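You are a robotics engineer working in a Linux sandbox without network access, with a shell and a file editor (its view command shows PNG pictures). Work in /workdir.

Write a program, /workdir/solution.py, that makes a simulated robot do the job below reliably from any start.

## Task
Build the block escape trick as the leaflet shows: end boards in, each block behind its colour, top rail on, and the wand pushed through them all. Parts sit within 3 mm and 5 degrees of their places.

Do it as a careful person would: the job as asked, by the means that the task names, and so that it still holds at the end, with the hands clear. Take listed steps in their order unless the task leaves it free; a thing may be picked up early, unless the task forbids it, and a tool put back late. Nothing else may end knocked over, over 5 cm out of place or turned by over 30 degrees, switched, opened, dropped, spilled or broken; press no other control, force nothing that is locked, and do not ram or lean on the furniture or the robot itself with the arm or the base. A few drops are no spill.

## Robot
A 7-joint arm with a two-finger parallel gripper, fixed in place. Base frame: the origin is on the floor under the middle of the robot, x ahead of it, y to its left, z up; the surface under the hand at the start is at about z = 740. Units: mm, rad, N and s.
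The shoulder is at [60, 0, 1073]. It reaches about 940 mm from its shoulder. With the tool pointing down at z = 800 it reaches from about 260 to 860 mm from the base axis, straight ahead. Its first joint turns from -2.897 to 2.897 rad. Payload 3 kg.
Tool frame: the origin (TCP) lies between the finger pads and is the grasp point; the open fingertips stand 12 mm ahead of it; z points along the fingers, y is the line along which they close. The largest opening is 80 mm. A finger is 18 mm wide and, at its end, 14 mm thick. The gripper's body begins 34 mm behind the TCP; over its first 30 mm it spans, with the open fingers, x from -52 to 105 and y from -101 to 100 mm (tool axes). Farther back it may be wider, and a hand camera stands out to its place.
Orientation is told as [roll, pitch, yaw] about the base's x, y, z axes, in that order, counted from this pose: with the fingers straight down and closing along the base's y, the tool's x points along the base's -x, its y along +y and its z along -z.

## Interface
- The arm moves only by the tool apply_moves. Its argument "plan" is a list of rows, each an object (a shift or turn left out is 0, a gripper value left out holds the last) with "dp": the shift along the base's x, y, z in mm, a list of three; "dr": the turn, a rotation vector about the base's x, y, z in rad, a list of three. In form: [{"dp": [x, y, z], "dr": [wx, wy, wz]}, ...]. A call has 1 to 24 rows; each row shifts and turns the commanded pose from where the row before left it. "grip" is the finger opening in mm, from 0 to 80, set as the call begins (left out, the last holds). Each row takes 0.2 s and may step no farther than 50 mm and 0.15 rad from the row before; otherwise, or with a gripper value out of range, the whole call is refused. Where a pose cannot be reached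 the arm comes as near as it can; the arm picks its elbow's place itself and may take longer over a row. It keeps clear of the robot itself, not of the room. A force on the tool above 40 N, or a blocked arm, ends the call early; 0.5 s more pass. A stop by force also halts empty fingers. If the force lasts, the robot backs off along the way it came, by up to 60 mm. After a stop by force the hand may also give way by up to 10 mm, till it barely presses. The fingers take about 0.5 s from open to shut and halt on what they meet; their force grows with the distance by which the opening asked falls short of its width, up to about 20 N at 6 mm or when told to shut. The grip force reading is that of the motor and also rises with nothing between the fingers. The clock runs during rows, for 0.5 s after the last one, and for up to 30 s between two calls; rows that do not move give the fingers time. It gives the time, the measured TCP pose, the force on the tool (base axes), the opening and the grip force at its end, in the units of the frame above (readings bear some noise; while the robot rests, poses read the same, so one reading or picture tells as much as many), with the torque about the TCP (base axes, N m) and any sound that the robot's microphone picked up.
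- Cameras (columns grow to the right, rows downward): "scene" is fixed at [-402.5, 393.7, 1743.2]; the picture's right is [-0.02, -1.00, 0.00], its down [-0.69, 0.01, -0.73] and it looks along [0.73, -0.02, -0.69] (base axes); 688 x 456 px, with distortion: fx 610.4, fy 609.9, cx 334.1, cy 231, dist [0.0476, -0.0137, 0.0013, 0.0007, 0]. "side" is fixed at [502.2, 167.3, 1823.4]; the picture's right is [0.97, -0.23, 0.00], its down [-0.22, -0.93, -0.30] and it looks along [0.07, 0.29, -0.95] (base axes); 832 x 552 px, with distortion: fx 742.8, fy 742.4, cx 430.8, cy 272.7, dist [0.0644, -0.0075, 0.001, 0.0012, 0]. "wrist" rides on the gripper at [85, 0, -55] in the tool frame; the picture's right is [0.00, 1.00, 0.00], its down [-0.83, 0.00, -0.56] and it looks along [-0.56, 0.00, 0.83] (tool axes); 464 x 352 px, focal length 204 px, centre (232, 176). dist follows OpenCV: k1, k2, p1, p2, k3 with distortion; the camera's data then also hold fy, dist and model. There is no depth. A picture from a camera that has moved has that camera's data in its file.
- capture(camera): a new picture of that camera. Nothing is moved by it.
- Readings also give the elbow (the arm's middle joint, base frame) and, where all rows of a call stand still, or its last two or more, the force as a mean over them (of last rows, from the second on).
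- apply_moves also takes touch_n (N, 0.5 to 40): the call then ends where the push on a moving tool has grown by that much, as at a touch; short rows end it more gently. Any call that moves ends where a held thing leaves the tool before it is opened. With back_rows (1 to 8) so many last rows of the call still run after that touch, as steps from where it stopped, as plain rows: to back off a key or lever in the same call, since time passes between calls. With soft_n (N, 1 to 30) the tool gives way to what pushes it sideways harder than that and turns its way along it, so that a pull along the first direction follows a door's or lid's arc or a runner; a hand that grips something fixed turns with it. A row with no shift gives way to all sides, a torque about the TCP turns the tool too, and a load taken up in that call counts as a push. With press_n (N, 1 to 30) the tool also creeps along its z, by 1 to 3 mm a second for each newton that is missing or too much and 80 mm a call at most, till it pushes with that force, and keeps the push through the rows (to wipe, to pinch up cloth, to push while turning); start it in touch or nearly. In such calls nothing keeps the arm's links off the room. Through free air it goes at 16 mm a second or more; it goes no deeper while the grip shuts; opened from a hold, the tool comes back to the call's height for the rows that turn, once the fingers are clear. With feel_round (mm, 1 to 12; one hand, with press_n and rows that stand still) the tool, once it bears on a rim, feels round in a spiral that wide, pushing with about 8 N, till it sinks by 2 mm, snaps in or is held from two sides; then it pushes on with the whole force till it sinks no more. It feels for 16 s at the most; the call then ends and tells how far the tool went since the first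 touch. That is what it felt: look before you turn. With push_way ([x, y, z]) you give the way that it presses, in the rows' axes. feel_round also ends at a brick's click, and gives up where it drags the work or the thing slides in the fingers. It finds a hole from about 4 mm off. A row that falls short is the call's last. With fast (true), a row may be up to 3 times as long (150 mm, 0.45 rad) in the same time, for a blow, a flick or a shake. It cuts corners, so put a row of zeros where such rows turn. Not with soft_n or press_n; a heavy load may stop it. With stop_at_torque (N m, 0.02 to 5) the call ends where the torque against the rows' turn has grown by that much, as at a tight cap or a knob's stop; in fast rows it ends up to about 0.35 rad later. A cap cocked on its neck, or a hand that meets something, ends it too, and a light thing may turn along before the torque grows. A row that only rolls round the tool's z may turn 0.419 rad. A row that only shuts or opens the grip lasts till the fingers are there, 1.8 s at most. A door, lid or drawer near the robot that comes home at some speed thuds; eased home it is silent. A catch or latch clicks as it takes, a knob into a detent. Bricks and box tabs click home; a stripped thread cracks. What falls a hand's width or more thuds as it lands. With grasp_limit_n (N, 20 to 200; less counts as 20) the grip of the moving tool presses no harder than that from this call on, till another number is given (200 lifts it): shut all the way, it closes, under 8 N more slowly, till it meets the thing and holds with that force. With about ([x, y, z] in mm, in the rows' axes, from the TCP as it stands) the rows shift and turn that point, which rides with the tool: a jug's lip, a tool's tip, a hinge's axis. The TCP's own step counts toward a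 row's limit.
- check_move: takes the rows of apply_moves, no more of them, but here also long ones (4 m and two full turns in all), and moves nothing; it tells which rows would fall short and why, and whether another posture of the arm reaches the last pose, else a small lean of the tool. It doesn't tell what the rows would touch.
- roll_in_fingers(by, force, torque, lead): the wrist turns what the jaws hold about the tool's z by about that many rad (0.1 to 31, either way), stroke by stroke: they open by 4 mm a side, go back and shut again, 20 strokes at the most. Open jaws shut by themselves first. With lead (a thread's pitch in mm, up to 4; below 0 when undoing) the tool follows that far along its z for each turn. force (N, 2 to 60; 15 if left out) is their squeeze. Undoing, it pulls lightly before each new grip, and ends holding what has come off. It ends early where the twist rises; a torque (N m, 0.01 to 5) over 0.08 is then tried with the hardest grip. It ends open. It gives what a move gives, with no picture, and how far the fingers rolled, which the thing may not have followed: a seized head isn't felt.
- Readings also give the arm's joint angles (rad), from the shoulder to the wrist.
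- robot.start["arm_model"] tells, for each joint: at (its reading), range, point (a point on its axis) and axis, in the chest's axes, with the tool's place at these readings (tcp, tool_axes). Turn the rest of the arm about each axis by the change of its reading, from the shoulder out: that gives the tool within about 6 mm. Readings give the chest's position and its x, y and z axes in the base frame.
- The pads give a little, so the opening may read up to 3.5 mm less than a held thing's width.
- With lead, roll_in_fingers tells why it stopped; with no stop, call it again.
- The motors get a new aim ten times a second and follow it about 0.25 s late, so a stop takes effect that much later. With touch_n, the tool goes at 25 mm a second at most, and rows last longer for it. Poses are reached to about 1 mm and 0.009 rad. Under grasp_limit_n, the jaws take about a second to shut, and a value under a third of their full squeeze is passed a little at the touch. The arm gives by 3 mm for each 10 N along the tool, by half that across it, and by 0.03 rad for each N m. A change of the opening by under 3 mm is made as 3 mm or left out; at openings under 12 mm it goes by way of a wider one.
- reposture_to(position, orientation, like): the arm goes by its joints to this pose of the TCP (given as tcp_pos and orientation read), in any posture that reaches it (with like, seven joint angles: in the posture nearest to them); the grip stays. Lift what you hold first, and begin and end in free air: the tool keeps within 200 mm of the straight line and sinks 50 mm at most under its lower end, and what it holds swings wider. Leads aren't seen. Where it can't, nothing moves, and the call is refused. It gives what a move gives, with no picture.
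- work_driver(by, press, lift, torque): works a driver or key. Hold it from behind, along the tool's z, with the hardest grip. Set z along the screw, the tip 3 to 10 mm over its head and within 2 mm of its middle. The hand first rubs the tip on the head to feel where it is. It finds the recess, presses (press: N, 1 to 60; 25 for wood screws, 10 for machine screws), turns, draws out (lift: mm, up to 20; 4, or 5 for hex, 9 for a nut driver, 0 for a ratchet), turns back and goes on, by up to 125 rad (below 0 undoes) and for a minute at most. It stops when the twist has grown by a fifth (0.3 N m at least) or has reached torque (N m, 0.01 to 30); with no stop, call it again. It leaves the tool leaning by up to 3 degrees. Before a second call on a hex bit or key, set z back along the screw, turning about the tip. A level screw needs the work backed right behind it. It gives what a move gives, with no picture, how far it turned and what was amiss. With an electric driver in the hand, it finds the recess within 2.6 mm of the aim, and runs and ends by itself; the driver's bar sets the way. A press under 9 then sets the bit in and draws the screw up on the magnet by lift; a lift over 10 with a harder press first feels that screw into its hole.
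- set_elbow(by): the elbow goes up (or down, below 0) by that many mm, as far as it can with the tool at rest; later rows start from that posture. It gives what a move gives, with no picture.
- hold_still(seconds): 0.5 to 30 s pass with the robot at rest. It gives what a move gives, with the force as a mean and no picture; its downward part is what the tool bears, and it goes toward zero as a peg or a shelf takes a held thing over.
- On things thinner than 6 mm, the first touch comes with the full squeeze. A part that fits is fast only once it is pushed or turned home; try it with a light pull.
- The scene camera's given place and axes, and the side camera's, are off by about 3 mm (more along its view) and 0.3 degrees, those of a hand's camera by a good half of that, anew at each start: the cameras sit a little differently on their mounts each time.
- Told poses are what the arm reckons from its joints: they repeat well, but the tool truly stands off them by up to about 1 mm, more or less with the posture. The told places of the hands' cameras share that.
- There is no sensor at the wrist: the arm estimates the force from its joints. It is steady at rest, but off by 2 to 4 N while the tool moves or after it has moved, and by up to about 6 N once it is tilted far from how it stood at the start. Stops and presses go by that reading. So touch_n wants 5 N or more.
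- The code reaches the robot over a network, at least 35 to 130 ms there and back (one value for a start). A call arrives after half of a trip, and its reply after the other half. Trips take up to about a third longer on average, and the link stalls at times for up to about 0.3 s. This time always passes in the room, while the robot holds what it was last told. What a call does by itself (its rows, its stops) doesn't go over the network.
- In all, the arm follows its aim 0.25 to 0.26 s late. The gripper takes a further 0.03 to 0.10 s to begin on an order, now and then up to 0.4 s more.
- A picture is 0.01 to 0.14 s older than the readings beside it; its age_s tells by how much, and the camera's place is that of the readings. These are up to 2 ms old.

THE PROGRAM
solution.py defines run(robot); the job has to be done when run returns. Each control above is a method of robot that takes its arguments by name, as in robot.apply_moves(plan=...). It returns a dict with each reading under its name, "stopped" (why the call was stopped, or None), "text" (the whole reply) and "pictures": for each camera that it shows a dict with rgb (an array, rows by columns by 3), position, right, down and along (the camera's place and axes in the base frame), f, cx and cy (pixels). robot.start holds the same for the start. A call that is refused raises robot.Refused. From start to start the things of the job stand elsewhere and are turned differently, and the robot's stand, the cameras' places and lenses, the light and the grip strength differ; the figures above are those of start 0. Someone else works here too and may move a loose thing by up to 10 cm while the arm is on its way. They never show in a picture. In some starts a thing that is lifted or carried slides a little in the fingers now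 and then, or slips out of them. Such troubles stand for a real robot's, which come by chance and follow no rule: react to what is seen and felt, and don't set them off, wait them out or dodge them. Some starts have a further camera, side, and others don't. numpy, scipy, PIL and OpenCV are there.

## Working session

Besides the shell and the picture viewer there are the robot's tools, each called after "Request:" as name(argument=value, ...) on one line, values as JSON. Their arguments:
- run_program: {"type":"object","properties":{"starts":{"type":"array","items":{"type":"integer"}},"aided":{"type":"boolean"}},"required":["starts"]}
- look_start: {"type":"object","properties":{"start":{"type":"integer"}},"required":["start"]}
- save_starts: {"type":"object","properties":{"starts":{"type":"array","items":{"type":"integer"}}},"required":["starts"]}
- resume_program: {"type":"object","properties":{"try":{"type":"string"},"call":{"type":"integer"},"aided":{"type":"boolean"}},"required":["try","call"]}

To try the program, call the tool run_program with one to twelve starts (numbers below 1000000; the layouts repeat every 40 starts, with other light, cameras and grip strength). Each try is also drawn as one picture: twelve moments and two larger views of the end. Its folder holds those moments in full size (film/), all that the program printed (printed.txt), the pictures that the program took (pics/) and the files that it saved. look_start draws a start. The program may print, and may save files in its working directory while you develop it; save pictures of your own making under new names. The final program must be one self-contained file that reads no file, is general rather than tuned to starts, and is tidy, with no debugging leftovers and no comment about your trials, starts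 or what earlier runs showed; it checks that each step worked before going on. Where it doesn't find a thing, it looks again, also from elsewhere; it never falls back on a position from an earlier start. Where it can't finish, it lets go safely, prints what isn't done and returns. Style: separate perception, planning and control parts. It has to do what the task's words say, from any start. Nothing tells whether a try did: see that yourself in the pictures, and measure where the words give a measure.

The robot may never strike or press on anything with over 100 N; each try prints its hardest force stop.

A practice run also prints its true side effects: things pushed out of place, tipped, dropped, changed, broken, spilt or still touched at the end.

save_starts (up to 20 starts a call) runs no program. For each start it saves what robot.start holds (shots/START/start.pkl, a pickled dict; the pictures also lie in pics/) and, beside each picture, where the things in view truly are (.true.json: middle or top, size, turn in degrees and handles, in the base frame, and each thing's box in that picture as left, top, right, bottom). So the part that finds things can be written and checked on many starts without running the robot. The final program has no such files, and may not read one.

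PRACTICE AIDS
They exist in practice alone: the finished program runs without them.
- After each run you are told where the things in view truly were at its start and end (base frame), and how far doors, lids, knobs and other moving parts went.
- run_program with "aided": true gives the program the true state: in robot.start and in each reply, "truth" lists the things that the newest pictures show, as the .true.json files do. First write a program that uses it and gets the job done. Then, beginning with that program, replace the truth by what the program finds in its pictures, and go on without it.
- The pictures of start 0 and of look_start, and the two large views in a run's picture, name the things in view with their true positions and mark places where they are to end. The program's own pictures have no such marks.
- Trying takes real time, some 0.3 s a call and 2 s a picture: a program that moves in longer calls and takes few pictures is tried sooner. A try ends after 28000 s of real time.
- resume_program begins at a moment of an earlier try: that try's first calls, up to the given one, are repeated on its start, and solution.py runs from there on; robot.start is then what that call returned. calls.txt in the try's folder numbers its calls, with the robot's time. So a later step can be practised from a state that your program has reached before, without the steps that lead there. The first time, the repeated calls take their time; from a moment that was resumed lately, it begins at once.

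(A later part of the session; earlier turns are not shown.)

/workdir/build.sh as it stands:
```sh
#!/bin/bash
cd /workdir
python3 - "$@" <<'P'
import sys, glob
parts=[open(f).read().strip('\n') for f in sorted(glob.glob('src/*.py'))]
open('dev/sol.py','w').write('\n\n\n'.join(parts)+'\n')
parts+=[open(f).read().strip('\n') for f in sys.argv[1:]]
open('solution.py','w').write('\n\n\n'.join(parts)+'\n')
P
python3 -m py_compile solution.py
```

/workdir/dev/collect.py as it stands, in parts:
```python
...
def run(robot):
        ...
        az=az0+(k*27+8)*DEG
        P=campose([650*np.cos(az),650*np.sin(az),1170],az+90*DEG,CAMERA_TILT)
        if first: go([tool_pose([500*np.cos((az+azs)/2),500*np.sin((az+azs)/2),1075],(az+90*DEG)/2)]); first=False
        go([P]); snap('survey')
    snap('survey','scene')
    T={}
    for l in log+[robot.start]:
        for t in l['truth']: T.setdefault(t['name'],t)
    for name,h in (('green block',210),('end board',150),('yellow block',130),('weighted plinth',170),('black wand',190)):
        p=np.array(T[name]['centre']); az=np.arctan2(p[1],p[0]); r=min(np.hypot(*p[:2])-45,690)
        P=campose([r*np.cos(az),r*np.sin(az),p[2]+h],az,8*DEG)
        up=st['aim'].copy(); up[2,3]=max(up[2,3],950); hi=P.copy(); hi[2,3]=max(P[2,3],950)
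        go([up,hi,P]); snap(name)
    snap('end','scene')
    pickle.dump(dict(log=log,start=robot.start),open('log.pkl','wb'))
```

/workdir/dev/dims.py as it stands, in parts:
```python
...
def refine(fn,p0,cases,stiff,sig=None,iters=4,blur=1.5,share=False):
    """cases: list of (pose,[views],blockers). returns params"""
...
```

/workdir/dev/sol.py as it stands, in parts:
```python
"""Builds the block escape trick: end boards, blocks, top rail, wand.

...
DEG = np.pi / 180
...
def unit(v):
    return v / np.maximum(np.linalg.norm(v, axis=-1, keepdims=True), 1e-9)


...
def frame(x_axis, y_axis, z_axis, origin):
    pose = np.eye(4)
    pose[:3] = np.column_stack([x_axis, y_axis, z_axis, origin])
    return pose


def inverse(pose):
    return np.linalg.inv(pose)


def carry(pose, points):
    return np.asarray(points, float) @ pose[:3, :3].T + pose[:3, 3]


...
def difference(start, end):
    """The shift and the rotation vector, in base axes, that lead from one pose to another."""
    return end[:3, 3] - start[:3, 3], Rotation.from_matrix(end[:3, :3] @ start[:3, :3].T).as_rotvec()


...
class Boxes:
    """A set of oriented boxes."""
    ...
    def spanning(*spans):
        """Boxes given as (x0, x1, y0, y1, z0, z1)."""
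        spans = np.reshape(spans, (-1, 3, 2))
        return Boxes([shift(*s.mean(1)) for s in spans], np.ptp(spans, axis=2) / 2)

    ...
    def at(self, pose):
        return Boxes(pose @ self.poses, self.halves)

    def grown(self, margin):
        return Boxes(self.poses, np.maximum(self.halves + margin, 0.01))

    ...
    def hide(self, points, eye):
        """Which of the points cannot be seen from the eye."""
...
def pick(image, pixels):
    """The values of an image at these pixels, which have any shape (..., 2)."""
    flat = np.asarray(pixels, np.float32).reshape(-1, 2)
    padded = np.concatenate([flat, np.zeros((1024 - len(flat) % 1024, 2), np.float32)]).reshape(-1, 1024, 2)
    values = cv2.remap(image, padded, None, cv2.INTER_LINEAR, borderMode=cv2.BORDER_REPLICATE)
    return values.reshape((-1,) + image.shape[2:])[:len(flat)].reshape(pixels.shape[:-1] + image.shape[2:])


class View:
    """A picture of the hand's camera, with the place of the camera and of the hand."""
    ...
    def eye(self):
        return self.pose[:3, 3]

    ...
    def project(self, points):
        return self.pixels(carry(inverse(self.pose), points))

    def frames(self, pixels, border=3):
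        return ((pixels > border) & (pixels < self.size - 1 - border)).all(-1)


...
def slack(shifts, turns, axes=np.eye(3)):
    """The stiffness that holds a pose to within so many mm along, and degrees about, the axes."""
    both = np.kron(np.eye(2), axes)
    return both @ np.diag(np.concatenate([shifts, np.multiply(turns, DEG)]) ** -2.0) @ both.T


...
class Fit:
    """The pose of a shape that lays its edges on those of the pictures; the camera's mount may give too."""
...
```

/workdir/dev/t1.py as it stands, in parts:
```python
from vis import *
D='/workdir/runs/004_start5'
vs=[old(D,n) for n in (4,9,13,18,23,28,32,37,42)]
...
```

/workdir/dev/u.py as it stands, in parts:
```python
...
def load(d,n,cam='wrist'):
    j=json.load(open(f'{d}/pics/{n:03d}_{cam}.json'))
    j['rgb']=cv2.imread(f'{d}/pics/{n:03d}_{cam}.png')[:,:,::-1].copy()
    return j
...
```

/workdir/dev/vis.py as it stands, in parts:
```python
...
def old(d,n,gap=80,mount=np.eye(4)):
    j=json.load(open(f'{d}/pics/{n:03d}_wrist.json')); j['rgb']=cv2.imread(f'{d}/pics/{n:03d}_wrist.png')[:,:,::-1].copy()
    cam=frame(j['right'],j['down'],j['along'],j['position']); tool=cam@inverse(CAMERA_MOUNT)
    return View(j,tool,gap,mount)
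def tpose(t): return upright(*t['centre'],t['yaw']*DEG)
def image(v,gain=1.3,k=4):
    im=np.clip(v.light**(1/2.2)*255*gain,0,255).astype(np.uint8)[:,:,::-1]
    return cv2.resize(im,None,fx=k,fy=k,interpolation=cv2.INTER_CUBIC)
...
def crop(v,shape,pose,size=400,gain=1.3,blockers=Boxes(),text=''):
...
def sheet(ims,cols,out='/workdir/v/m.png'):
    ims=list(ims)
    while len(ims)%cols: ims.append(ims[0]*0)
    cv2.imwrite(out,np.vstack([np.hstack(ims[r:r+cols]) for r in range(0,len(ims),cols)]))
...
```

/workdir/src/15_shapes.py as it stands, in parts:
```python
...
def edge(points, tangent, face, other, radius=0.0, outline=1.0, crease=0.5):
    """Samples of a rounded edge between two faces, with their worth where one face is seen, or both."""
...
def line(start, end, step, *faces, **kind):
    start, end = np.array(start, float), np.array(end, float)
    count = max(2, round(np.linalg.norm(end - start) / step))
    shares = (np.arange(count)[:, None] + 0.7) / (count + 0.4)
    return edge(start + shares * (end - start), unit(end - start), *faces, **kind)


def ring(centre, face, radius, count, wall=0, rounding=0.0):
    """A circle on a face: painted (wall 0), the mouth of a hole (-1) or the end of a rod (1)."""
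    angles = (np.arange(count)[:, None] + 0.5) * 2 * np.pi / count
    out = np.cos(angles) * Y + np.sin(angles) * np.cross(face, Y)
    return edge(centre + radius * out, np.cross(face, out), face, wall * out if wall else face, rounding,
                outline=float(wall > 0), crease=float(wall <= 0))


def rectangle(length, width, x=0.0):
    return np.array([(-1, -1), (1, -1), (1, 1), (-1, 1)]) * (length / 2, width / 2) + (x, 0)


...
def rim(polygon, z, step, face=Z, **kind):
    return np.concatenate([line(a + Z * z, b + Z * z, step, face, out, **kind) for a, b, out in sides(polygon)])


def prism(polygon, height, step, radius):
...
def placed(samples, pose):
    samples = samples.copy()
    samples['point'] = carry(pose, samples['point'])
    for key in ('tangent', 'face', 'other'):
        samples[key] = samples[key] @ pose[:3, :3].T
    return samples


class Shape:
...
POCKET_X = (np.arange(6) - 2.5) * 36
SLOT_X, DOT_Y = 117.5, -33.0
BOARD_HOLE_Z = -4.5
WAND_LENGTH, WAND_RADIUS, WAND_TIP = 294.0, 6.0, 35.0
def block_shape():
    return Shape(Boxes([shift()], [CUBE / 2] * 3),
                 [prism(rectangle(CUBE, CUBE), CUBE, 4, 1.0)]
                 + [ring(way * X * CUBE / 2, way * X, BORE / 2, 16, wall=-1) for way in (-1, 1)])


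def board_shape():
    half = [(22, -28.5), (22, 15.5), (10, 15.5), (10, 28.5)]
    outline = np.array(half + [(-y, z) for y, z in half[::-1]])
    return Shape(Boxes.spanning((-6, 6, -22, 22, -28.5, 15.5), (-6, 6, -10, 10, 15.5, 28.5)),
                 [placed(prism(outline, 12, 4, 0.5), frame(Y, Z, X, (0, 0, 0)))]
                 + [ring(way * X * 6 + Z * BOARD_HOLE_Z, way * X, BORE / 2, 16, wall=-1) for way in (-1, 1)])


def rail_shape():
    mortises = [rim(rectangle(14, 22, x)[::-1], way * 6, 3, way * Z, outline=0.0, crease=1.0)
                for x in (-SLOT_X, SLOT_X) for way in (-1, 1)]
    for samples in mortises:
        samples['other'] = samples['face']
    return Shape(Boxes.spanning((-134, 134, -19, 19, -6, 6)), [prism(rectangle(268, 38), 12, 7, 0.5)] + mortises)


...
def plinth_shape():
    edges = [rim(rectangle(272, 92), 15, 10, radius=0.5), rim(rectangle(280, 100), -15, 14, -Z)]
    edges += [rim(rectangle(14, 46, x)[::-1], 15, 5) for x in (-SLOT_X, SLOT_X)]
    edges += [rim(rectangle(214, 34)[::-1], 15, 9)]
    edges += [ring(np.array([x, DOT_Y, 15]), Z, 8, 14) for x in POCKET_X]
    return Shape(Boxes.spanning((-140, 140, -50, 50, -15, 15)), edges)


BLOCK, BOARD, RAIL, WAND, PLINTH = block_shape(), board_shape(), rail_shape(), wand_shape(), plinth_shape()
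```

View /workdir/v/m.png

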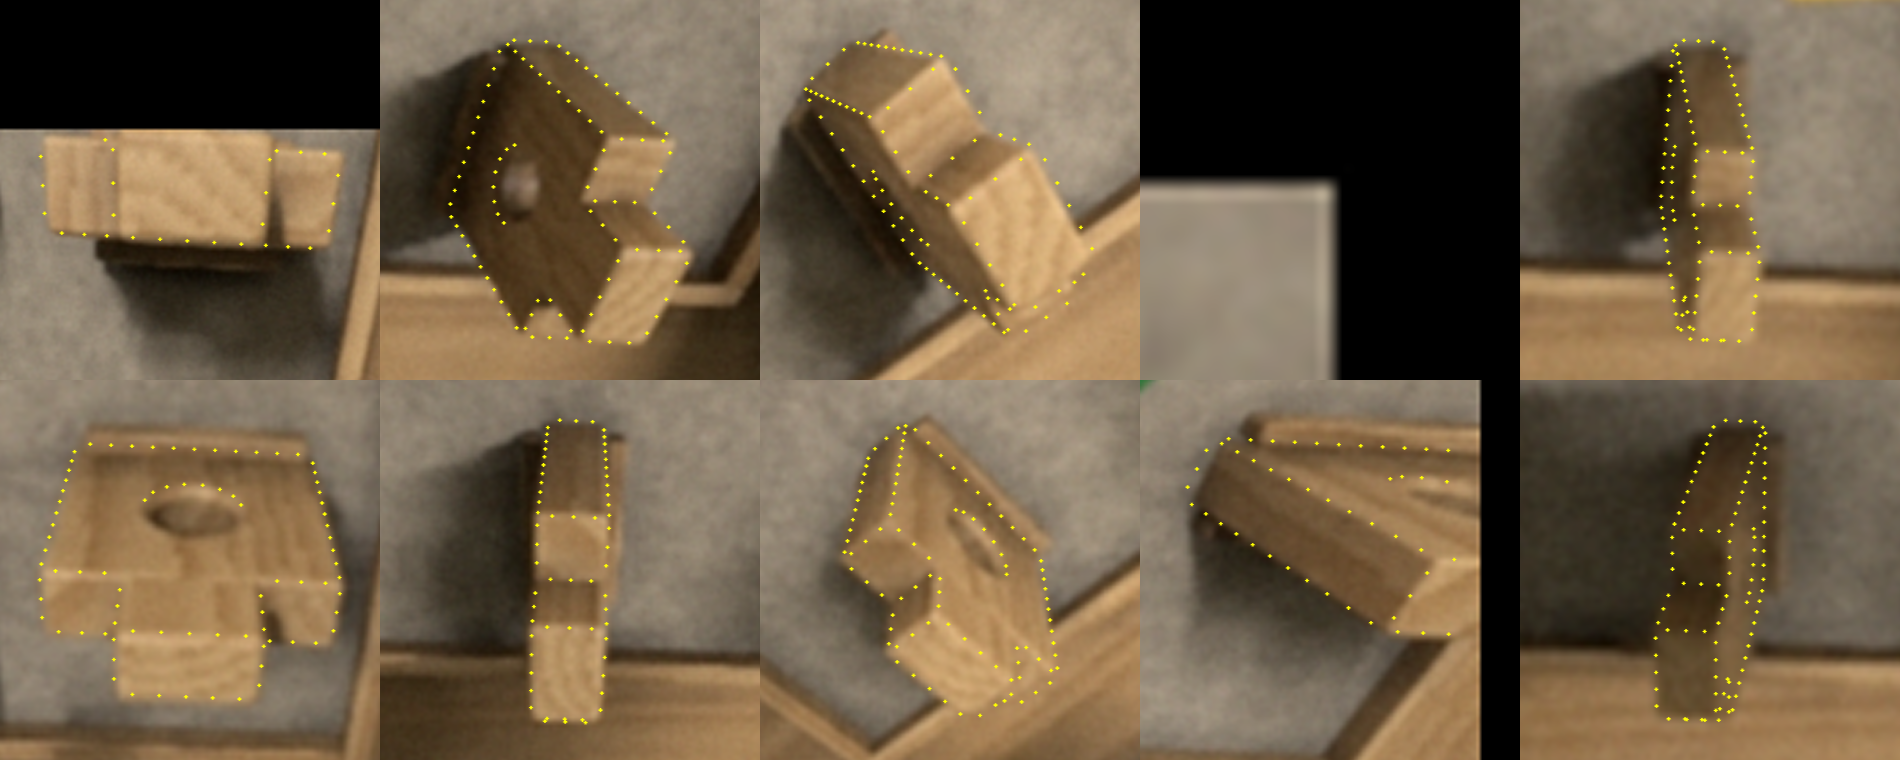

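```bash
cd /workdir && python3 - <<'P'
import re
s=open('src/15_shapes.py').read()
a=s.index('def ring('); b=s.index('def rectangle')
s=s[:a]+'''def ring(centre, face, radius, count, rounding=0.0):
    """A circle on a face or, with a rounding, the end of a rod."""
    angles = (np.arange(count)[:, None] + 0.5) * 2 * np.pi / count
    out = np.cos(angles) * Y + np.sin(angles) * np.cross(face, Y)
    return edge(centre + radius * out, np.cross(face, out), face, out if rounding else face, rounding,
                crease=0.0 if rounding else 1.0)


'''+s[b:]
s=s.replace(', wall=-1','').replace(' wall=1,','')
open('src/15_shapes.py','w').write(s)
P
./build.sh dev/collect.py; cd dev; cat > t2.py <<'E'
from dims import *
D='/workdir/runs/004_start5'
M=np.load('mount5b.npy')
T={}
for t in json.load(open(glob.glob('/workdir/shots/5/pics/*side.true.json')[0]))['things']: T.setdefault(t['name'],[]).append(tpose(t))
vs=[old(D,n,mount=M) for n in (47,51,56,61,66)]
things=[(n,P) for n in T for P in T[n]]
def others(P):
    b=Boxes()
    for n,Q in things:
        if Q is not P and ('block' in n or 'board' in n): b=b+(BLOCK if 'block' in n else BOARD).solids.at(Q).grown(1)
    return b
def bo(T,W,sh,tw,top,r,hz,b):
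    half = [(W/2, -28.5), (W/2, sh), (tw/2, sh), (tw/2, top)]
    outline = np.array(half + [(-y, z) for y, z in half[::-1]])
    e=np.concatenate([placed(prism(outline, T, 4.1, r), frame(Y, Z, X, (0, 0, 0)))]+ [ring(way * X * T/2 + Z * hz, way * X, b / 2, 16) for way in (-1, 1)])
    return Shape(BOARD.solids,[e[(e['face'][:,2]>-0.5)&(e['other'][:,2]>-0.5)]])
cases=[]; ims=[]
for n,P in things:
    if 'board' in n:
        f=Fit(BOARD,P,vs,slack((3,3,1),(.3,.3,3)),others(P),blur=3); print(n,difference(P,f.pose)[0],f.match,f.seen)
        f.pose[2,3]=774.5
        cases.append((f.pose,vs,others(P)))
p,fits=refine(bo,dict(T=12,W=44,sh=14.5,tw=20,top=28,r=0.8,hz=-3,b=16),cases,slack((1,1,.01),(.3,.3,1)),iters=6)
for f,c in zip(fits,cases): ims+=[crop(v,bo(**p),f.pose,380,blockers=c[2]) for v in vs[:3]]
ims=ims[1:]
vs=[old(D,n,mount=M) for n in (71,75,80,85)]
def ra(L,W,H,r,mx,ml,mw):
    m = [rim(rectangle(ml, mw, x)[::-1], H/2, 3.1, Z,radius=0.3) for x in (-mx, mx)]
    return Shape(RAIL.solids, [prism(rectangle(L, W), H, 7.1, r)] + m)
def wa(L,r,tip,ro):
    end=L/2
    edges = [line(r * (a + b) - X * (end - r), r * (a + b) + X * (end - r), 6, a, b, radius=r, crease=0.0) for a in (Y, -Y) for b in (Z, -Z)]
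    for way in (-1, 1):
        edges.append(ring(way * X * end, way * X, r, 16, rounding=ro))
        band = ring(way * X * tip, X, r, 16)
        band['face'] = band['other'] = unit(band['point'] * (0, 1, 1))
        edges.append(band)
    return Shape(WAND.solids, edges)
for n,sh,fn,p0 in (('top rail',RAIL,ra,dict(L=268,W=38,H=12,r=0.8,mx=117.5,ml=14,mw=22)),('black wand',WAND,wa,dict(L=294,r=6,tip=112,ro=5))):
    P=T[n][0]; f=Fit(sh,P,vs,slack((3,3,1),(.3,.3,1)),blur=3); print(n,difference(P,f.pose)[0],f.match,f.seen)
    p,fits=refine(fn,p0,[(f.pose,[v],Boxes()) for v in vs],slack((.5,.5,.5),(.15,.15,.15)),iters=6)
    for g in fits: print(difference(f.pose,g.pose)[0],g.match)
    class S: solids=Boxes.spanning((105,150,-20,20,-6,6)); edges=fn(**p).edges
    class S2: solids=Boxes.spanning((-150,-105,-20,20,-6,6)); edges=fn(**p).edges
    ims+=[crop(vs[0],S2,fits[0].pose,380),crop(vs[0],S,fits[0].pose,380),crop(vs[2],S,fits[2].pose,380),crop(vs[2],S2,fits[2].pose,380),crop(vs[1],S,fits[1].pose,380)]
sheet(ims,5)
E
python3 t2.py
```

```text
end board [ 0.06 -0.6  -0.79] 0.395776389106849 290.0
end board [ 0.6  -0.47 -0.66] 0.4032172364795897 361.5
T=11.45(0.18)  W=44.34(0.31)  sh=13.66(0.47)  tw=19.61(0.28)  top=27.11(0.52)  r=1.27(0.45)  hz=-3.42(0.37)  b=13.65(0.40)
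top rail [ 0.29 -0.78 -0.47] 0.6721914056573157 505.5
L=268.59(0.59)  W=38.56(0.42)  H=12.04(0.40)  r=1.45(0.64)  mx=117.64(0.25)  ml=13.80(0.26)  mw=21.16(0.39)
[-0.08  0.08  0.02] 0.8004602216197167
[-0.17 -0.11  0.1 ] 0.7087199897416798
[0.13 0.02 0.15] 0.667822057382636
[ 0.16  0.01 -0.05] 0.6581137289409573
black wand [ 0.4  -0.55 -0.42] 0.5484360189217036 369.0
L=294.21(0.99)  r=6.17(0.05)  tip=111.76(0.25)  ro=4.65(1.01)
[ 0.15 -0.   -0.06] 0.6689745136261608
[-0.12 -0.13 -0.04] 0.5697687257227019
[-0.    0.29  0.21] 0.6626972721419201
[ 0.31 -0.03 -0.11] 0.5762336587414509
```

View /workdir/v/m.png

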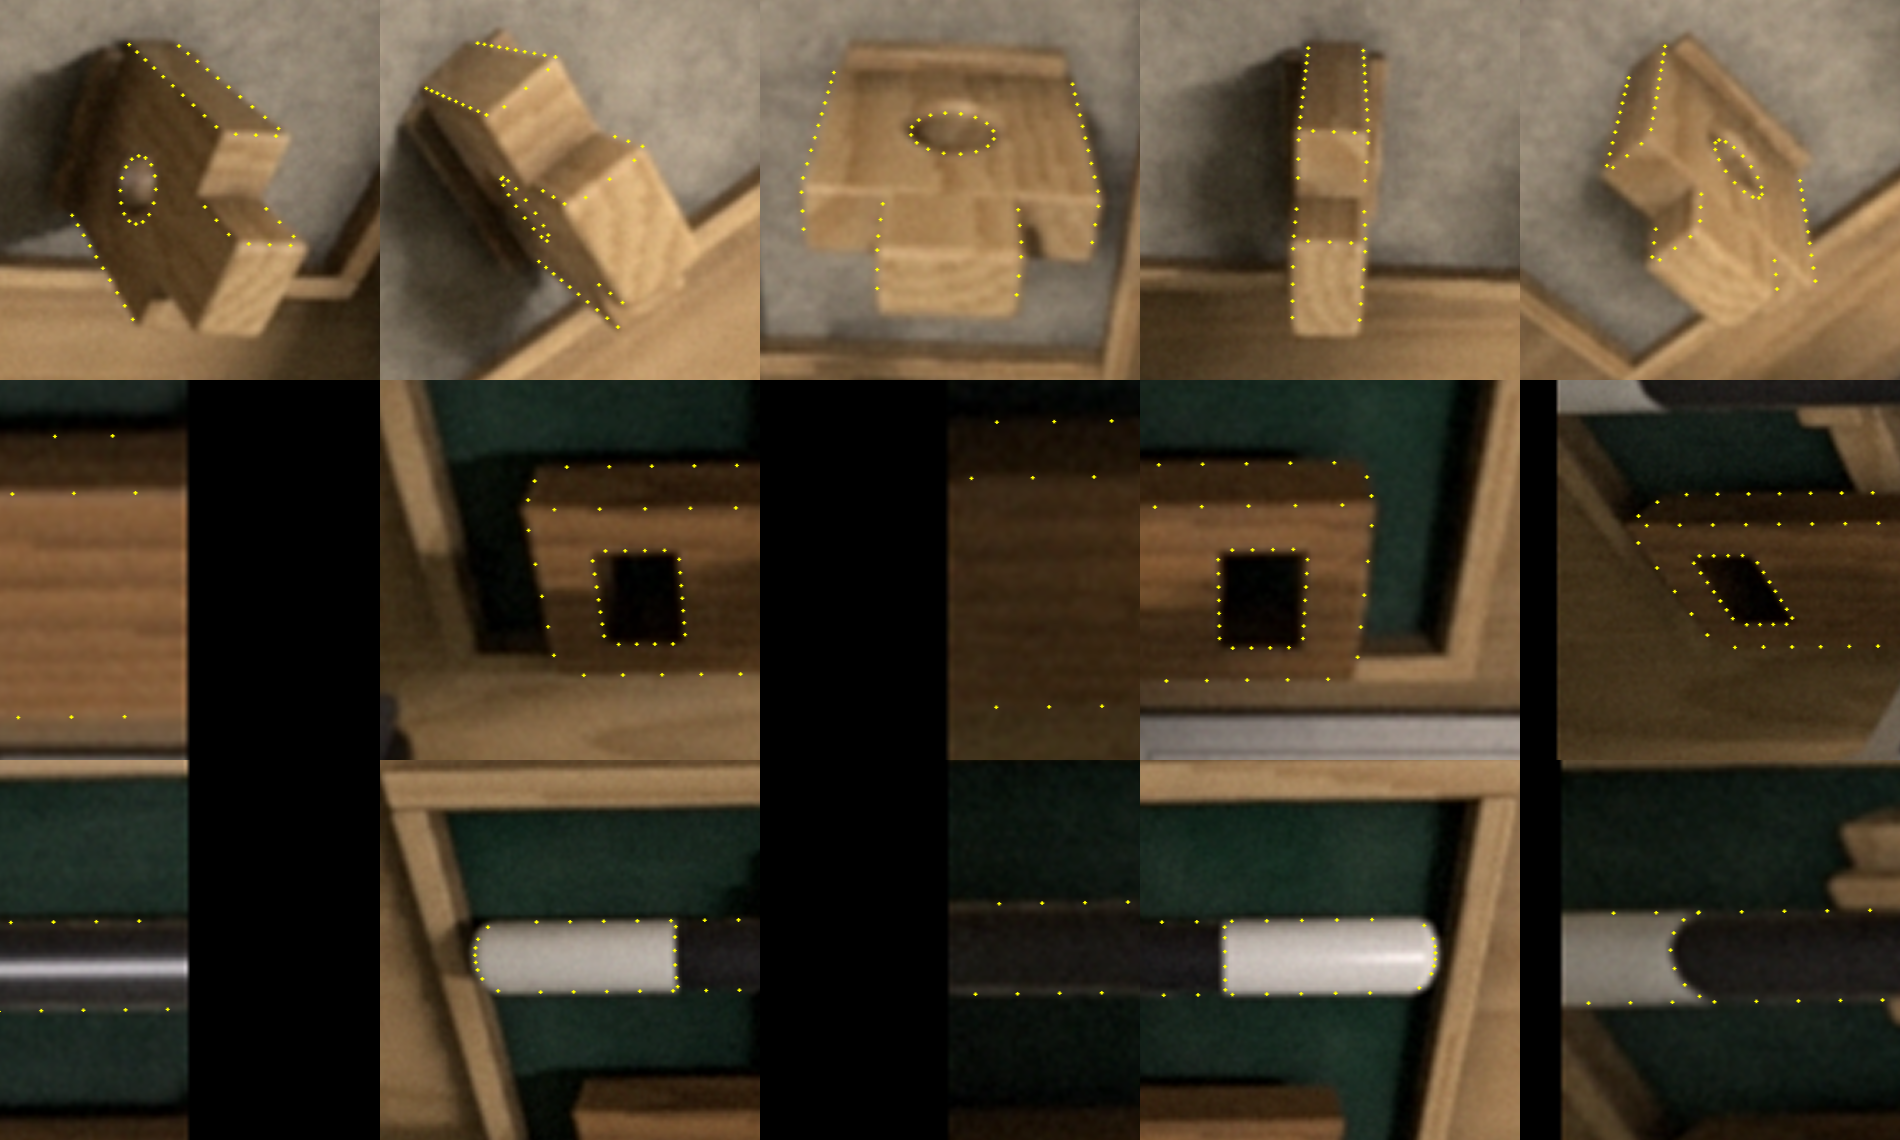

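```bash
cd /workdir && python3 - <<'P'
s=open('src/15_shapes.py').read()
s=s.replace("BOARD_HOLE_Z = -4.5","BOARD_HOLE_Z, SHOULDER_Z = -4.0, 15.0")
s=s.replace("half = [(22, -28.5), (22, 15.5), (10, 15.5), (10, 28.5)]","half = [(22, -28.5), (22, SHOULDER_Z), (10, SHOULDER_Z), (10, 28.5)]")
s=s.replace("(-6, 6, -22, 22, -28.5, 15.5), (-6, 6, -10, 10, 15.5, 28.5)","(-6, 6, -22, 22, -28.5, SHOULDER_Z), (-6, 6, -10, 10, SHOULDER_Z, 28.5)")
s=s.replace("prism(outline, 12, 4, 0.5)","prism(outline, 12, 4, 1.0)").replace("prism(rectangle(268, 38), 12, 7, 0.5)","prism(rectangle(268, 38), 12, 7, 1.0)")
a=s.index("    edges = [rim(rectangle(272"); b=s.index("    return Shape(Boxes.spanning((-140")
s=s[:a]+'''    edges = [rim(rectangle(274, 94), 15, 10, radius=1.6), rim(rectangle(214.6, 34.6)[::-1], 15, 9, radius=1.0)]
    edges += [rim(rectangle(14.6, 46.6, x)[::-1], 15, 5, radius=1.0) for x in (-SLOT_X, SLOT_X)]
    edges += [ring(np.array([x, DOT_Y, 15.2]), Z, 7.9, 14) for x in POCKET_X]
'''+s[b:]
open('src/15_shapes.py','w').write(s)
P
./build.sh dev/collect.py; cd dev; cat >> vis.py <<'E'
def dataset(which=None):
    for f in sorted(glob.glob('/workdir/runs/008_*/log.pkl')):
        s=int(re.search(r'start(\d+)',f).group(1))
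        if which and s not in which: continue
        d=pickle.load(open(f,'rb')); T={}
        for l in d['log']:
            for k,t in enumerate(l['truth']):
                n=t['name']
                if 'yaw' not in t: continue
                if n=='end board': n+=str(k%2)
                T[n]=tpose(t)
        yield s,[(l['tag'],View(l['pic'],l['tool'],l['gap'],np.eye(4))) for l in d['log'] if l['cam']=='wrist'],T
E
cat > t3.py <<'E'
from vis import *
import matplotlib; matplotlib.use('Agg'); import matplotlib.pyplot as plt
S={}
def g(xs,ys,z): return np.array([(x,y,z) for x in xs for y in ys],float)
sheetp=np.array([(x,-96.5+u*np.sin(27*DEG),-133+u*np.cos(27*DEG)) for x in np.linspace(-200,200,15) for u in np.linspace(10,285,10)])
for s,vs,T in dataset():
    sv=[v for t,v in vs if t=='survey']
    px=np.concatenate([v.light[30:220:4,120:340:4].reshape(-1,3) for v in sv]); l=np.log(px+1e-3)
    w=(l[:,0]-l[:,1]>0.2)&(l[:,0]-l[:,1]<1.0)&(l[:,1]-l[:,2]>0.4)&(l[:,1]-l[:,2]<1.4)
    ref=np.median(px[w],0); print(s,ref.round(3),w.mean().round(2),np.log(ref[0]/ref[1]).round(2),np.log(ref[1]/ref[2]).round(2))
    f=Fit(PLINTH,T['weighted plinth'],[v for t,v in vs],slack((2,2,1),(.2,.2,2)),blur=4,mount=slack([2]*3,[.2]*3))
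    items=[(n.split()[0],T[n],g((-10,0,10),(-10,0,10),16)) for n in T if n.endswith('block')]
    items+=[('plinth',f.pose,g(np.linspace(-120,120,12),(26,38),15)),('rail',T['top rail'],g(np.linspace(-100,100,12),(-10,10),6)),
      ('black',T['black wand'],g(np.linspace(-100,100,12),(0,),3)),('white',T['black wand'],g((-135,-125,125,135),(0,),3)),
      ('dark felt',T['black wand'],g(np.linspace(-60,60,8),(20,-14),-16)),
      ('board',T['end board0'],g((0,),(-4,4),28)),('board',T['end board1'],g((0,),(-4,4),28)),
      ('felt',T['block tray'],g((-85,-70,70,85),(60,80),0)),('paper',T['block escape leaflet'],sheetp),
      ('basket',T['washing basket'],np.vstack([g(np.linspace(-120,120,8),(-108,108),35),g((-142,142),np.linspace(-80,80,6),35)])),
      ('table',f.pose,g(np.linspace(-120,120,12),(-75,75),-15))]
    items+=[('dot '+c,f.pose,g((x-2,x+2),(DOT_Y,),15)) for c,x in zip('green red yellow purple orange blue'.split(),POCKET_X)]
    for t,v in vs:
        for n,P,p in items:
            q=carry(P,p); uv=v.project(q); ok=v.frames(uv)&~v.hand.grown(3).hide(q,v.eye)&(carry(inverse(v.pose),q)[:,2]>20)
            if ok.any(): S.setdefault(n,[]).append(np.log(pick(v.light,uv[ok])/ref+0.02))
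pickle.dump(S,open('colours.pkl','wb'))
fig,ax=plt.subplots(1,2,figsize=(20,10))
cs=dict(plinth='brown',rail='peru',black='k',white='c',board='gold',felt='gray',paper='pink',basket='olive',table='tan');cs['dark felt']='teal'
for n,l in S.items():
    l=np.concatenate(l); c=cs.get(n,n.split()[-1]); a=l[:,0]-l[:,1]; b=l[:,2]-l[:,1]; m=l.mean(1)
    print('%-11s'%n,len(l),np.percentile(a,(5,50,95)),np.percentile(b,(5,50,95)),np.percentile(m,(5,50,95)))
    k=np.random.permutation(len(l))[:300]
    ax[0].scatter(a[k],b[k],c=c,s=8,marker='x' if 'dot' in n else 'o'); ax[1].scatter(b[k],m[k],c=c,s=8,marker='x' if 'dot' in n else 'o')
plt.tight_layout(); plt.savefig('/workdir/v/m.png',dpi=80)
E
python3 t3.py
```

```text
Traceback (most recent call last):
  File "/workdir/dev/t3.py", line 2, in <module>
    import matplotlib; matplotlib.use('Agg'); import matplotlib.pyplot as plt
    ^^^^^^^^^^^^^^^^^
ModuleNotFoundError: No module named 'matplotlib'
```

View /workdir/v/m.png

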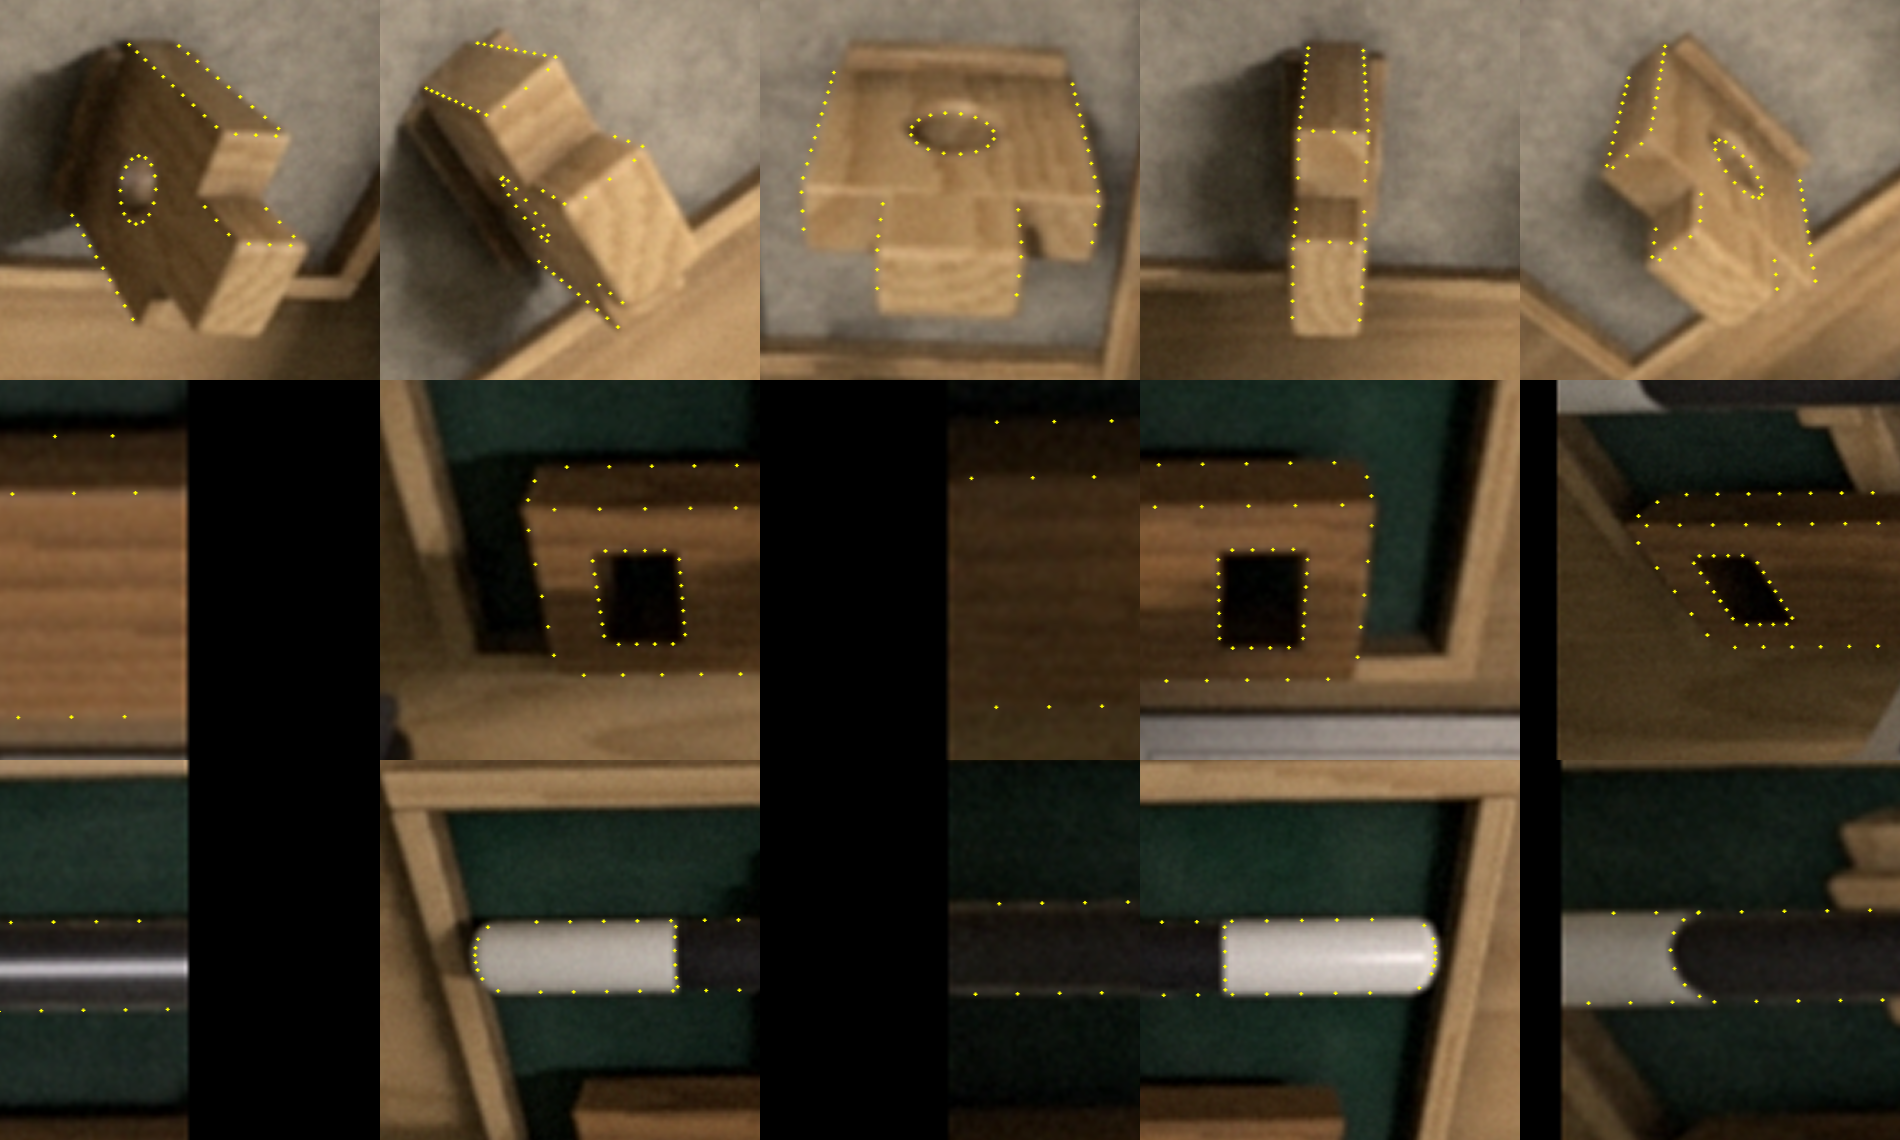

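```bash
cd /workdir/dev && python3 - <<'P'
s=open('t3.py').read()
s=s.replace("import matplotlib; matplotlib.use('Agg'); import matplotlib.pyplot as plt\n","")
s=s.replace("np.log(pick(v.light,uv[ok])/ref+0.02)","pick(v.light,uv[ok])/ref")
s=s[:s.index("fig,ax")]+'''
W=np.median(np.concatenate(S['paper']),0); print('paper',W, 'oak',W[1]/W)
im=np.full((900,1800,3),255,np.uint8)
cs=dict(plinth=(20,40,100),rail=(60,130,200),black=(0,0,0),white=(255,255,0),board=(0,170,170),felt=(128,128,128),paper=(200,180,255),basket=(0,110,110),table=(140,180,210),green=(0,200,0),red=(0,0,255),yellow=(0,230,255),purple=(200,0,160),orange=(0,140,255),blue=(255,0,0));cs['dark felt']=(100,100,0)
for n,l in S.items():
    l=np.concatenate(l)/W*W[1]; c=cs.get(n,cs.get(n.split()[-1])); e=(l+0.01)**0.5; m=np.log(l.mean(1)+0.02)
    ch=e/e.sum(1,keepdims=True); a=(ch[:,0]-ch[:,1])*0.866; b=(ch[:,0]+ch[:,1])/2-ch[:,2]
    print('%-11s'%n,len(l),np.percentile(a,(5,50,95)),np.percentile(b,(5,50,95)),np.percentile(m,(5,50,95)),np.median(l,0))
    for k in np.random.permutation(len(l))[:400]:
        for p in ((350+a[k]*1000,450-b[k]*1000),(1350+b[k]*1000,300-m[k]*150)):
            p=tuple(int(x) for x in p)
            cv2.drawMarker(im,p,c,cv2.MARKER_TILTED_CROSS,5) if 'dot' in n else cv2.circle(im,p,2,c,-1)
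cv2.imwrite('/workdir/v/m.png',im)
'''
open('t3.py','w').write(s)
P
python3 t3.py
```

```text
40 [0.22 0.14 0.06] 0.79 0.44 0.8
41 [0.12 0.09 0.04] 0.76 0.37 0.83
42 [0.16 0.11 0.04] 0.73 0.39 0.9
43 [0.26 0.14 0.06] 0.8 0.6 0.94
44 [0.17 0.11 0.05] 0.77 0.42 0.74
46 [0.18 0.11 0.05] 0.81 0.48 0.87
47 [0.16 0.1  0.04] 0.78 0.51 0.88
48 [0.13 0.08 0.03] 0.74 0.46 0.96
49 [0.13 0.08 0.04] 0.8 0.46 0.84
51 [0.04 0.03 0.01] 0.08 0.35 0.74
54 [0.27 0.18 0.07] 0.7 0.39 0.92
62 [0.28 0.17 0.07] 0.8 0.49 0.85
paper [1.45 2.14 4.33] oak [1.48 1.   0.49]
plinth      891 [0.04 0.1  0.13] [0.02 0.13 0.17] [-1.96 -1.22  0.01] [0.46 0.23 0.14]
rail        725 [0.08 0.11 0.12] [0.17 0.2  0.23] [-1.66 -0.81  0.26] [0.75 0.39 0.13]
black       418 [-0.04 -0.    0.02] [-0.05 -0.    0.05] [-3.16 -2.52 -1.42] [0.06 0.06 0.06]
white       122 [-0.03 -0.01  0.  ] [-0.04 -0.01  0.02] [0.34 0.96 1.84] [2.48 2.61 2.69]
dark felt   584 [-0.21 -0.14  0.  ] [-0.07 -0.01  0.04] [-3.66 -2.78 -1.7 ] [0.02 0.06 0.04]
table       993 [0.02 0.06 0.07] [0.09 0.13 0.16] [-0.98 -0.07  0.87] [1.33 0.92 0.48]
dot purple  82 [0.06 0.12 0.13] [-0.3  -0.25 -0.17] [-0.89 -0.28  0.67] [0.58 0.18 1.45]
dot orange  86 [0.18 0.28 0.3 ] [0.17 0.35 0.38] [-0.41  0.23  1.2 ] [2.91 0.64 0.06]
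green       495 [-0.34 -0.31 -0.18] [0.03 0.08 0.12] [-1.62 -0.59  0.69] [0.13 1.14 0.31]
red         379 [0.16 0.44 0.5 ] [0.06 0.24 0.28] [-1.03 -0.01  1.01] [2.46 0.12 0.15]
yellow      510 [0.03 0.06 0.09] [0.21 0.36 0.42] [0.17 0.88 2.13] [4.11 2.92 0.13]
purple      495 [0.02 0.07 0.13] [-0.27 -0.19 -0.1 ] [-0.24  0.5   1.56] [1.37 0.73 2.81]
orange      461 [0.2  0.29 0.32] [0.22 0.36 0.41] [-0.58  0.36  1.34] [3.29 0.78 0.06]
blue        427 [-0.13 -0.11 -0.04] [-0.46 -0.4  -0.18] [-0.44  0.28  1.57] [0.14 0.63 3.07]
board       176 [0.03 0.06 0.09] [0.1  0.13 0.18] [-0.92  0.58  1.8 ] [2.58 1.84 0.93]
felt        457 [-0.02  0.01  0.06] [0.01 0.04 0.13] [-1.37  0.12  1.44] [1.23 1.15 0.89]
paper       1673 [-0.03  0.    0.07] [-0.03  0.    0.11] [-1.21  0.77  1.54] [2.14 2.14 2.14]
dot green   78 [-0.34 -0.3  -0.14] [0.01 0.08 0.1 ] [-1.69 -0.83  0.41] [0.09 0.89 0.25]
dot red     75 [0.26 0.43 0.46] [0.12 0.23 0.26] [-1.1  -0.33  0.4 ] [1.8  0.11 0.14]
dot yellow  76 [0.03 0.07 0.09] [0.3  0.39 0.42] [0.01 0.61 1.2 ] [3.23 2.2  0.05]
dot blue    78 [-0.13 -0.11 -0.07] [-0.47 -0.41 -0.3 ] [-1.07 -0.18  1.04] [0.08 0.35 2.02]
basket      450 [-0.01  0.01  0.08] [-0.01  0.02  0.08] [-2.21  0.04  1.25] [1.15 1.03 0.96]
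```

View /workdir/v/m.png

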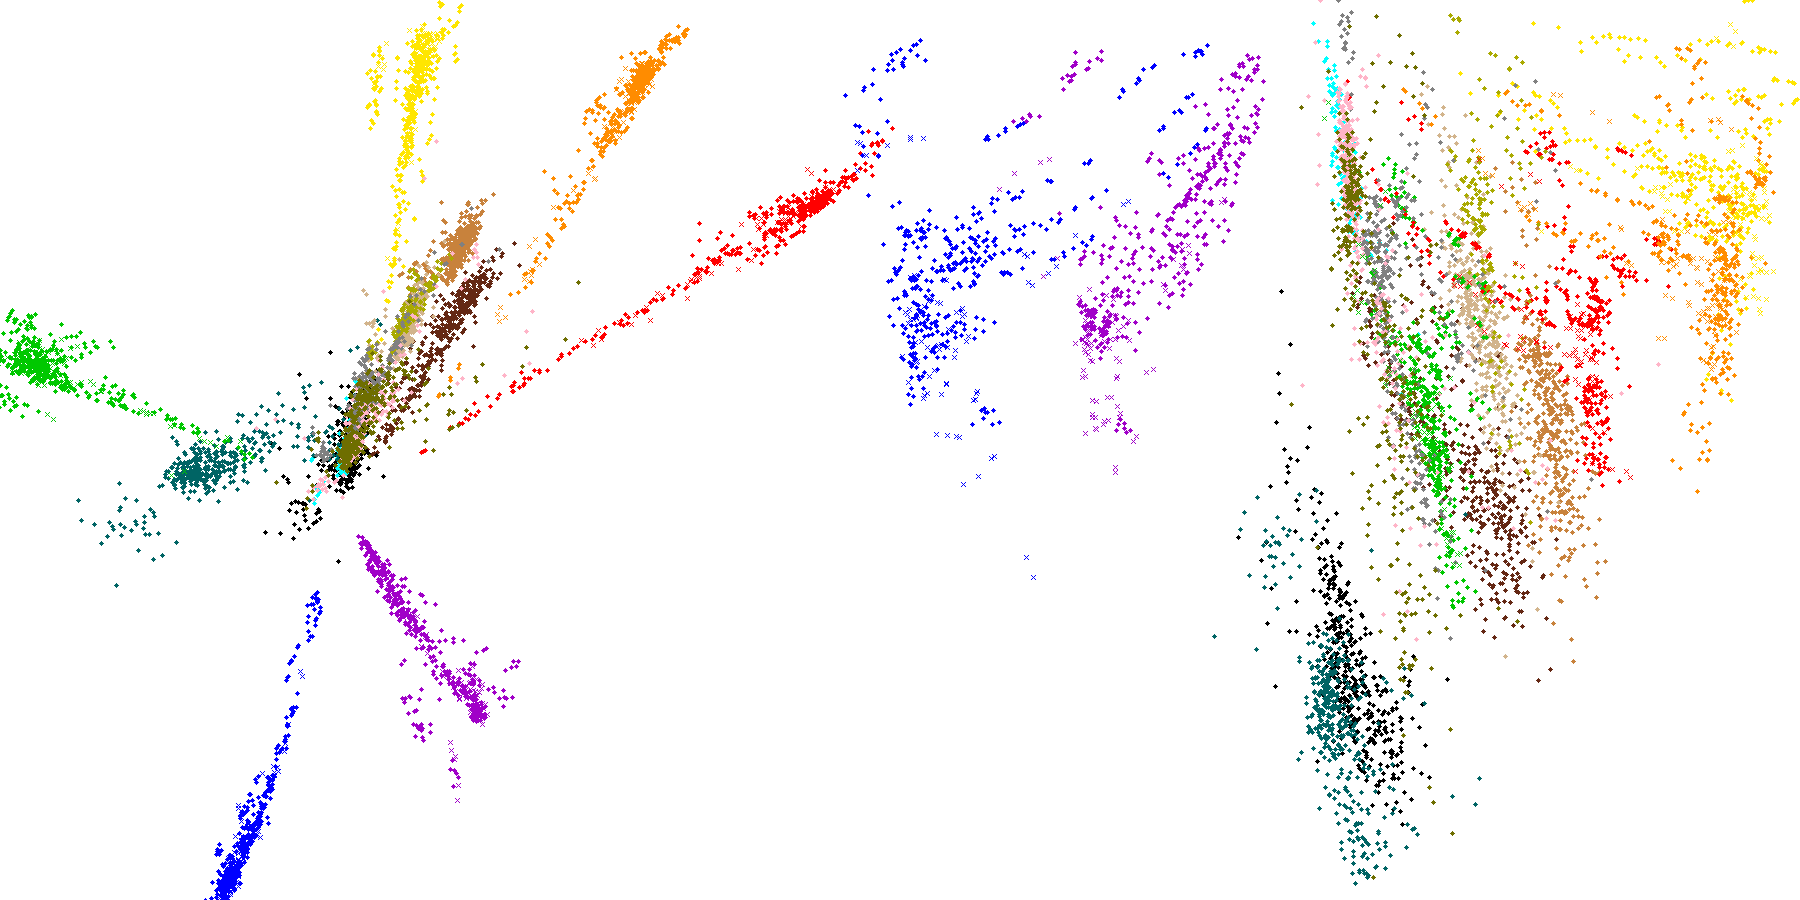

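```bash
cd /workdir/dev && cat > t4.py <<'E'
from vis import *
ims=[]
for s,vs,T in dataset((51,49,46)):
    ims+=[image(v,1.0,1) for t,v in vs[:3]+vs[4:5]]
sheet(ims,4,'/workdir/v/m2.png')
E
python3 t4.py
```

```text
(no output)
```

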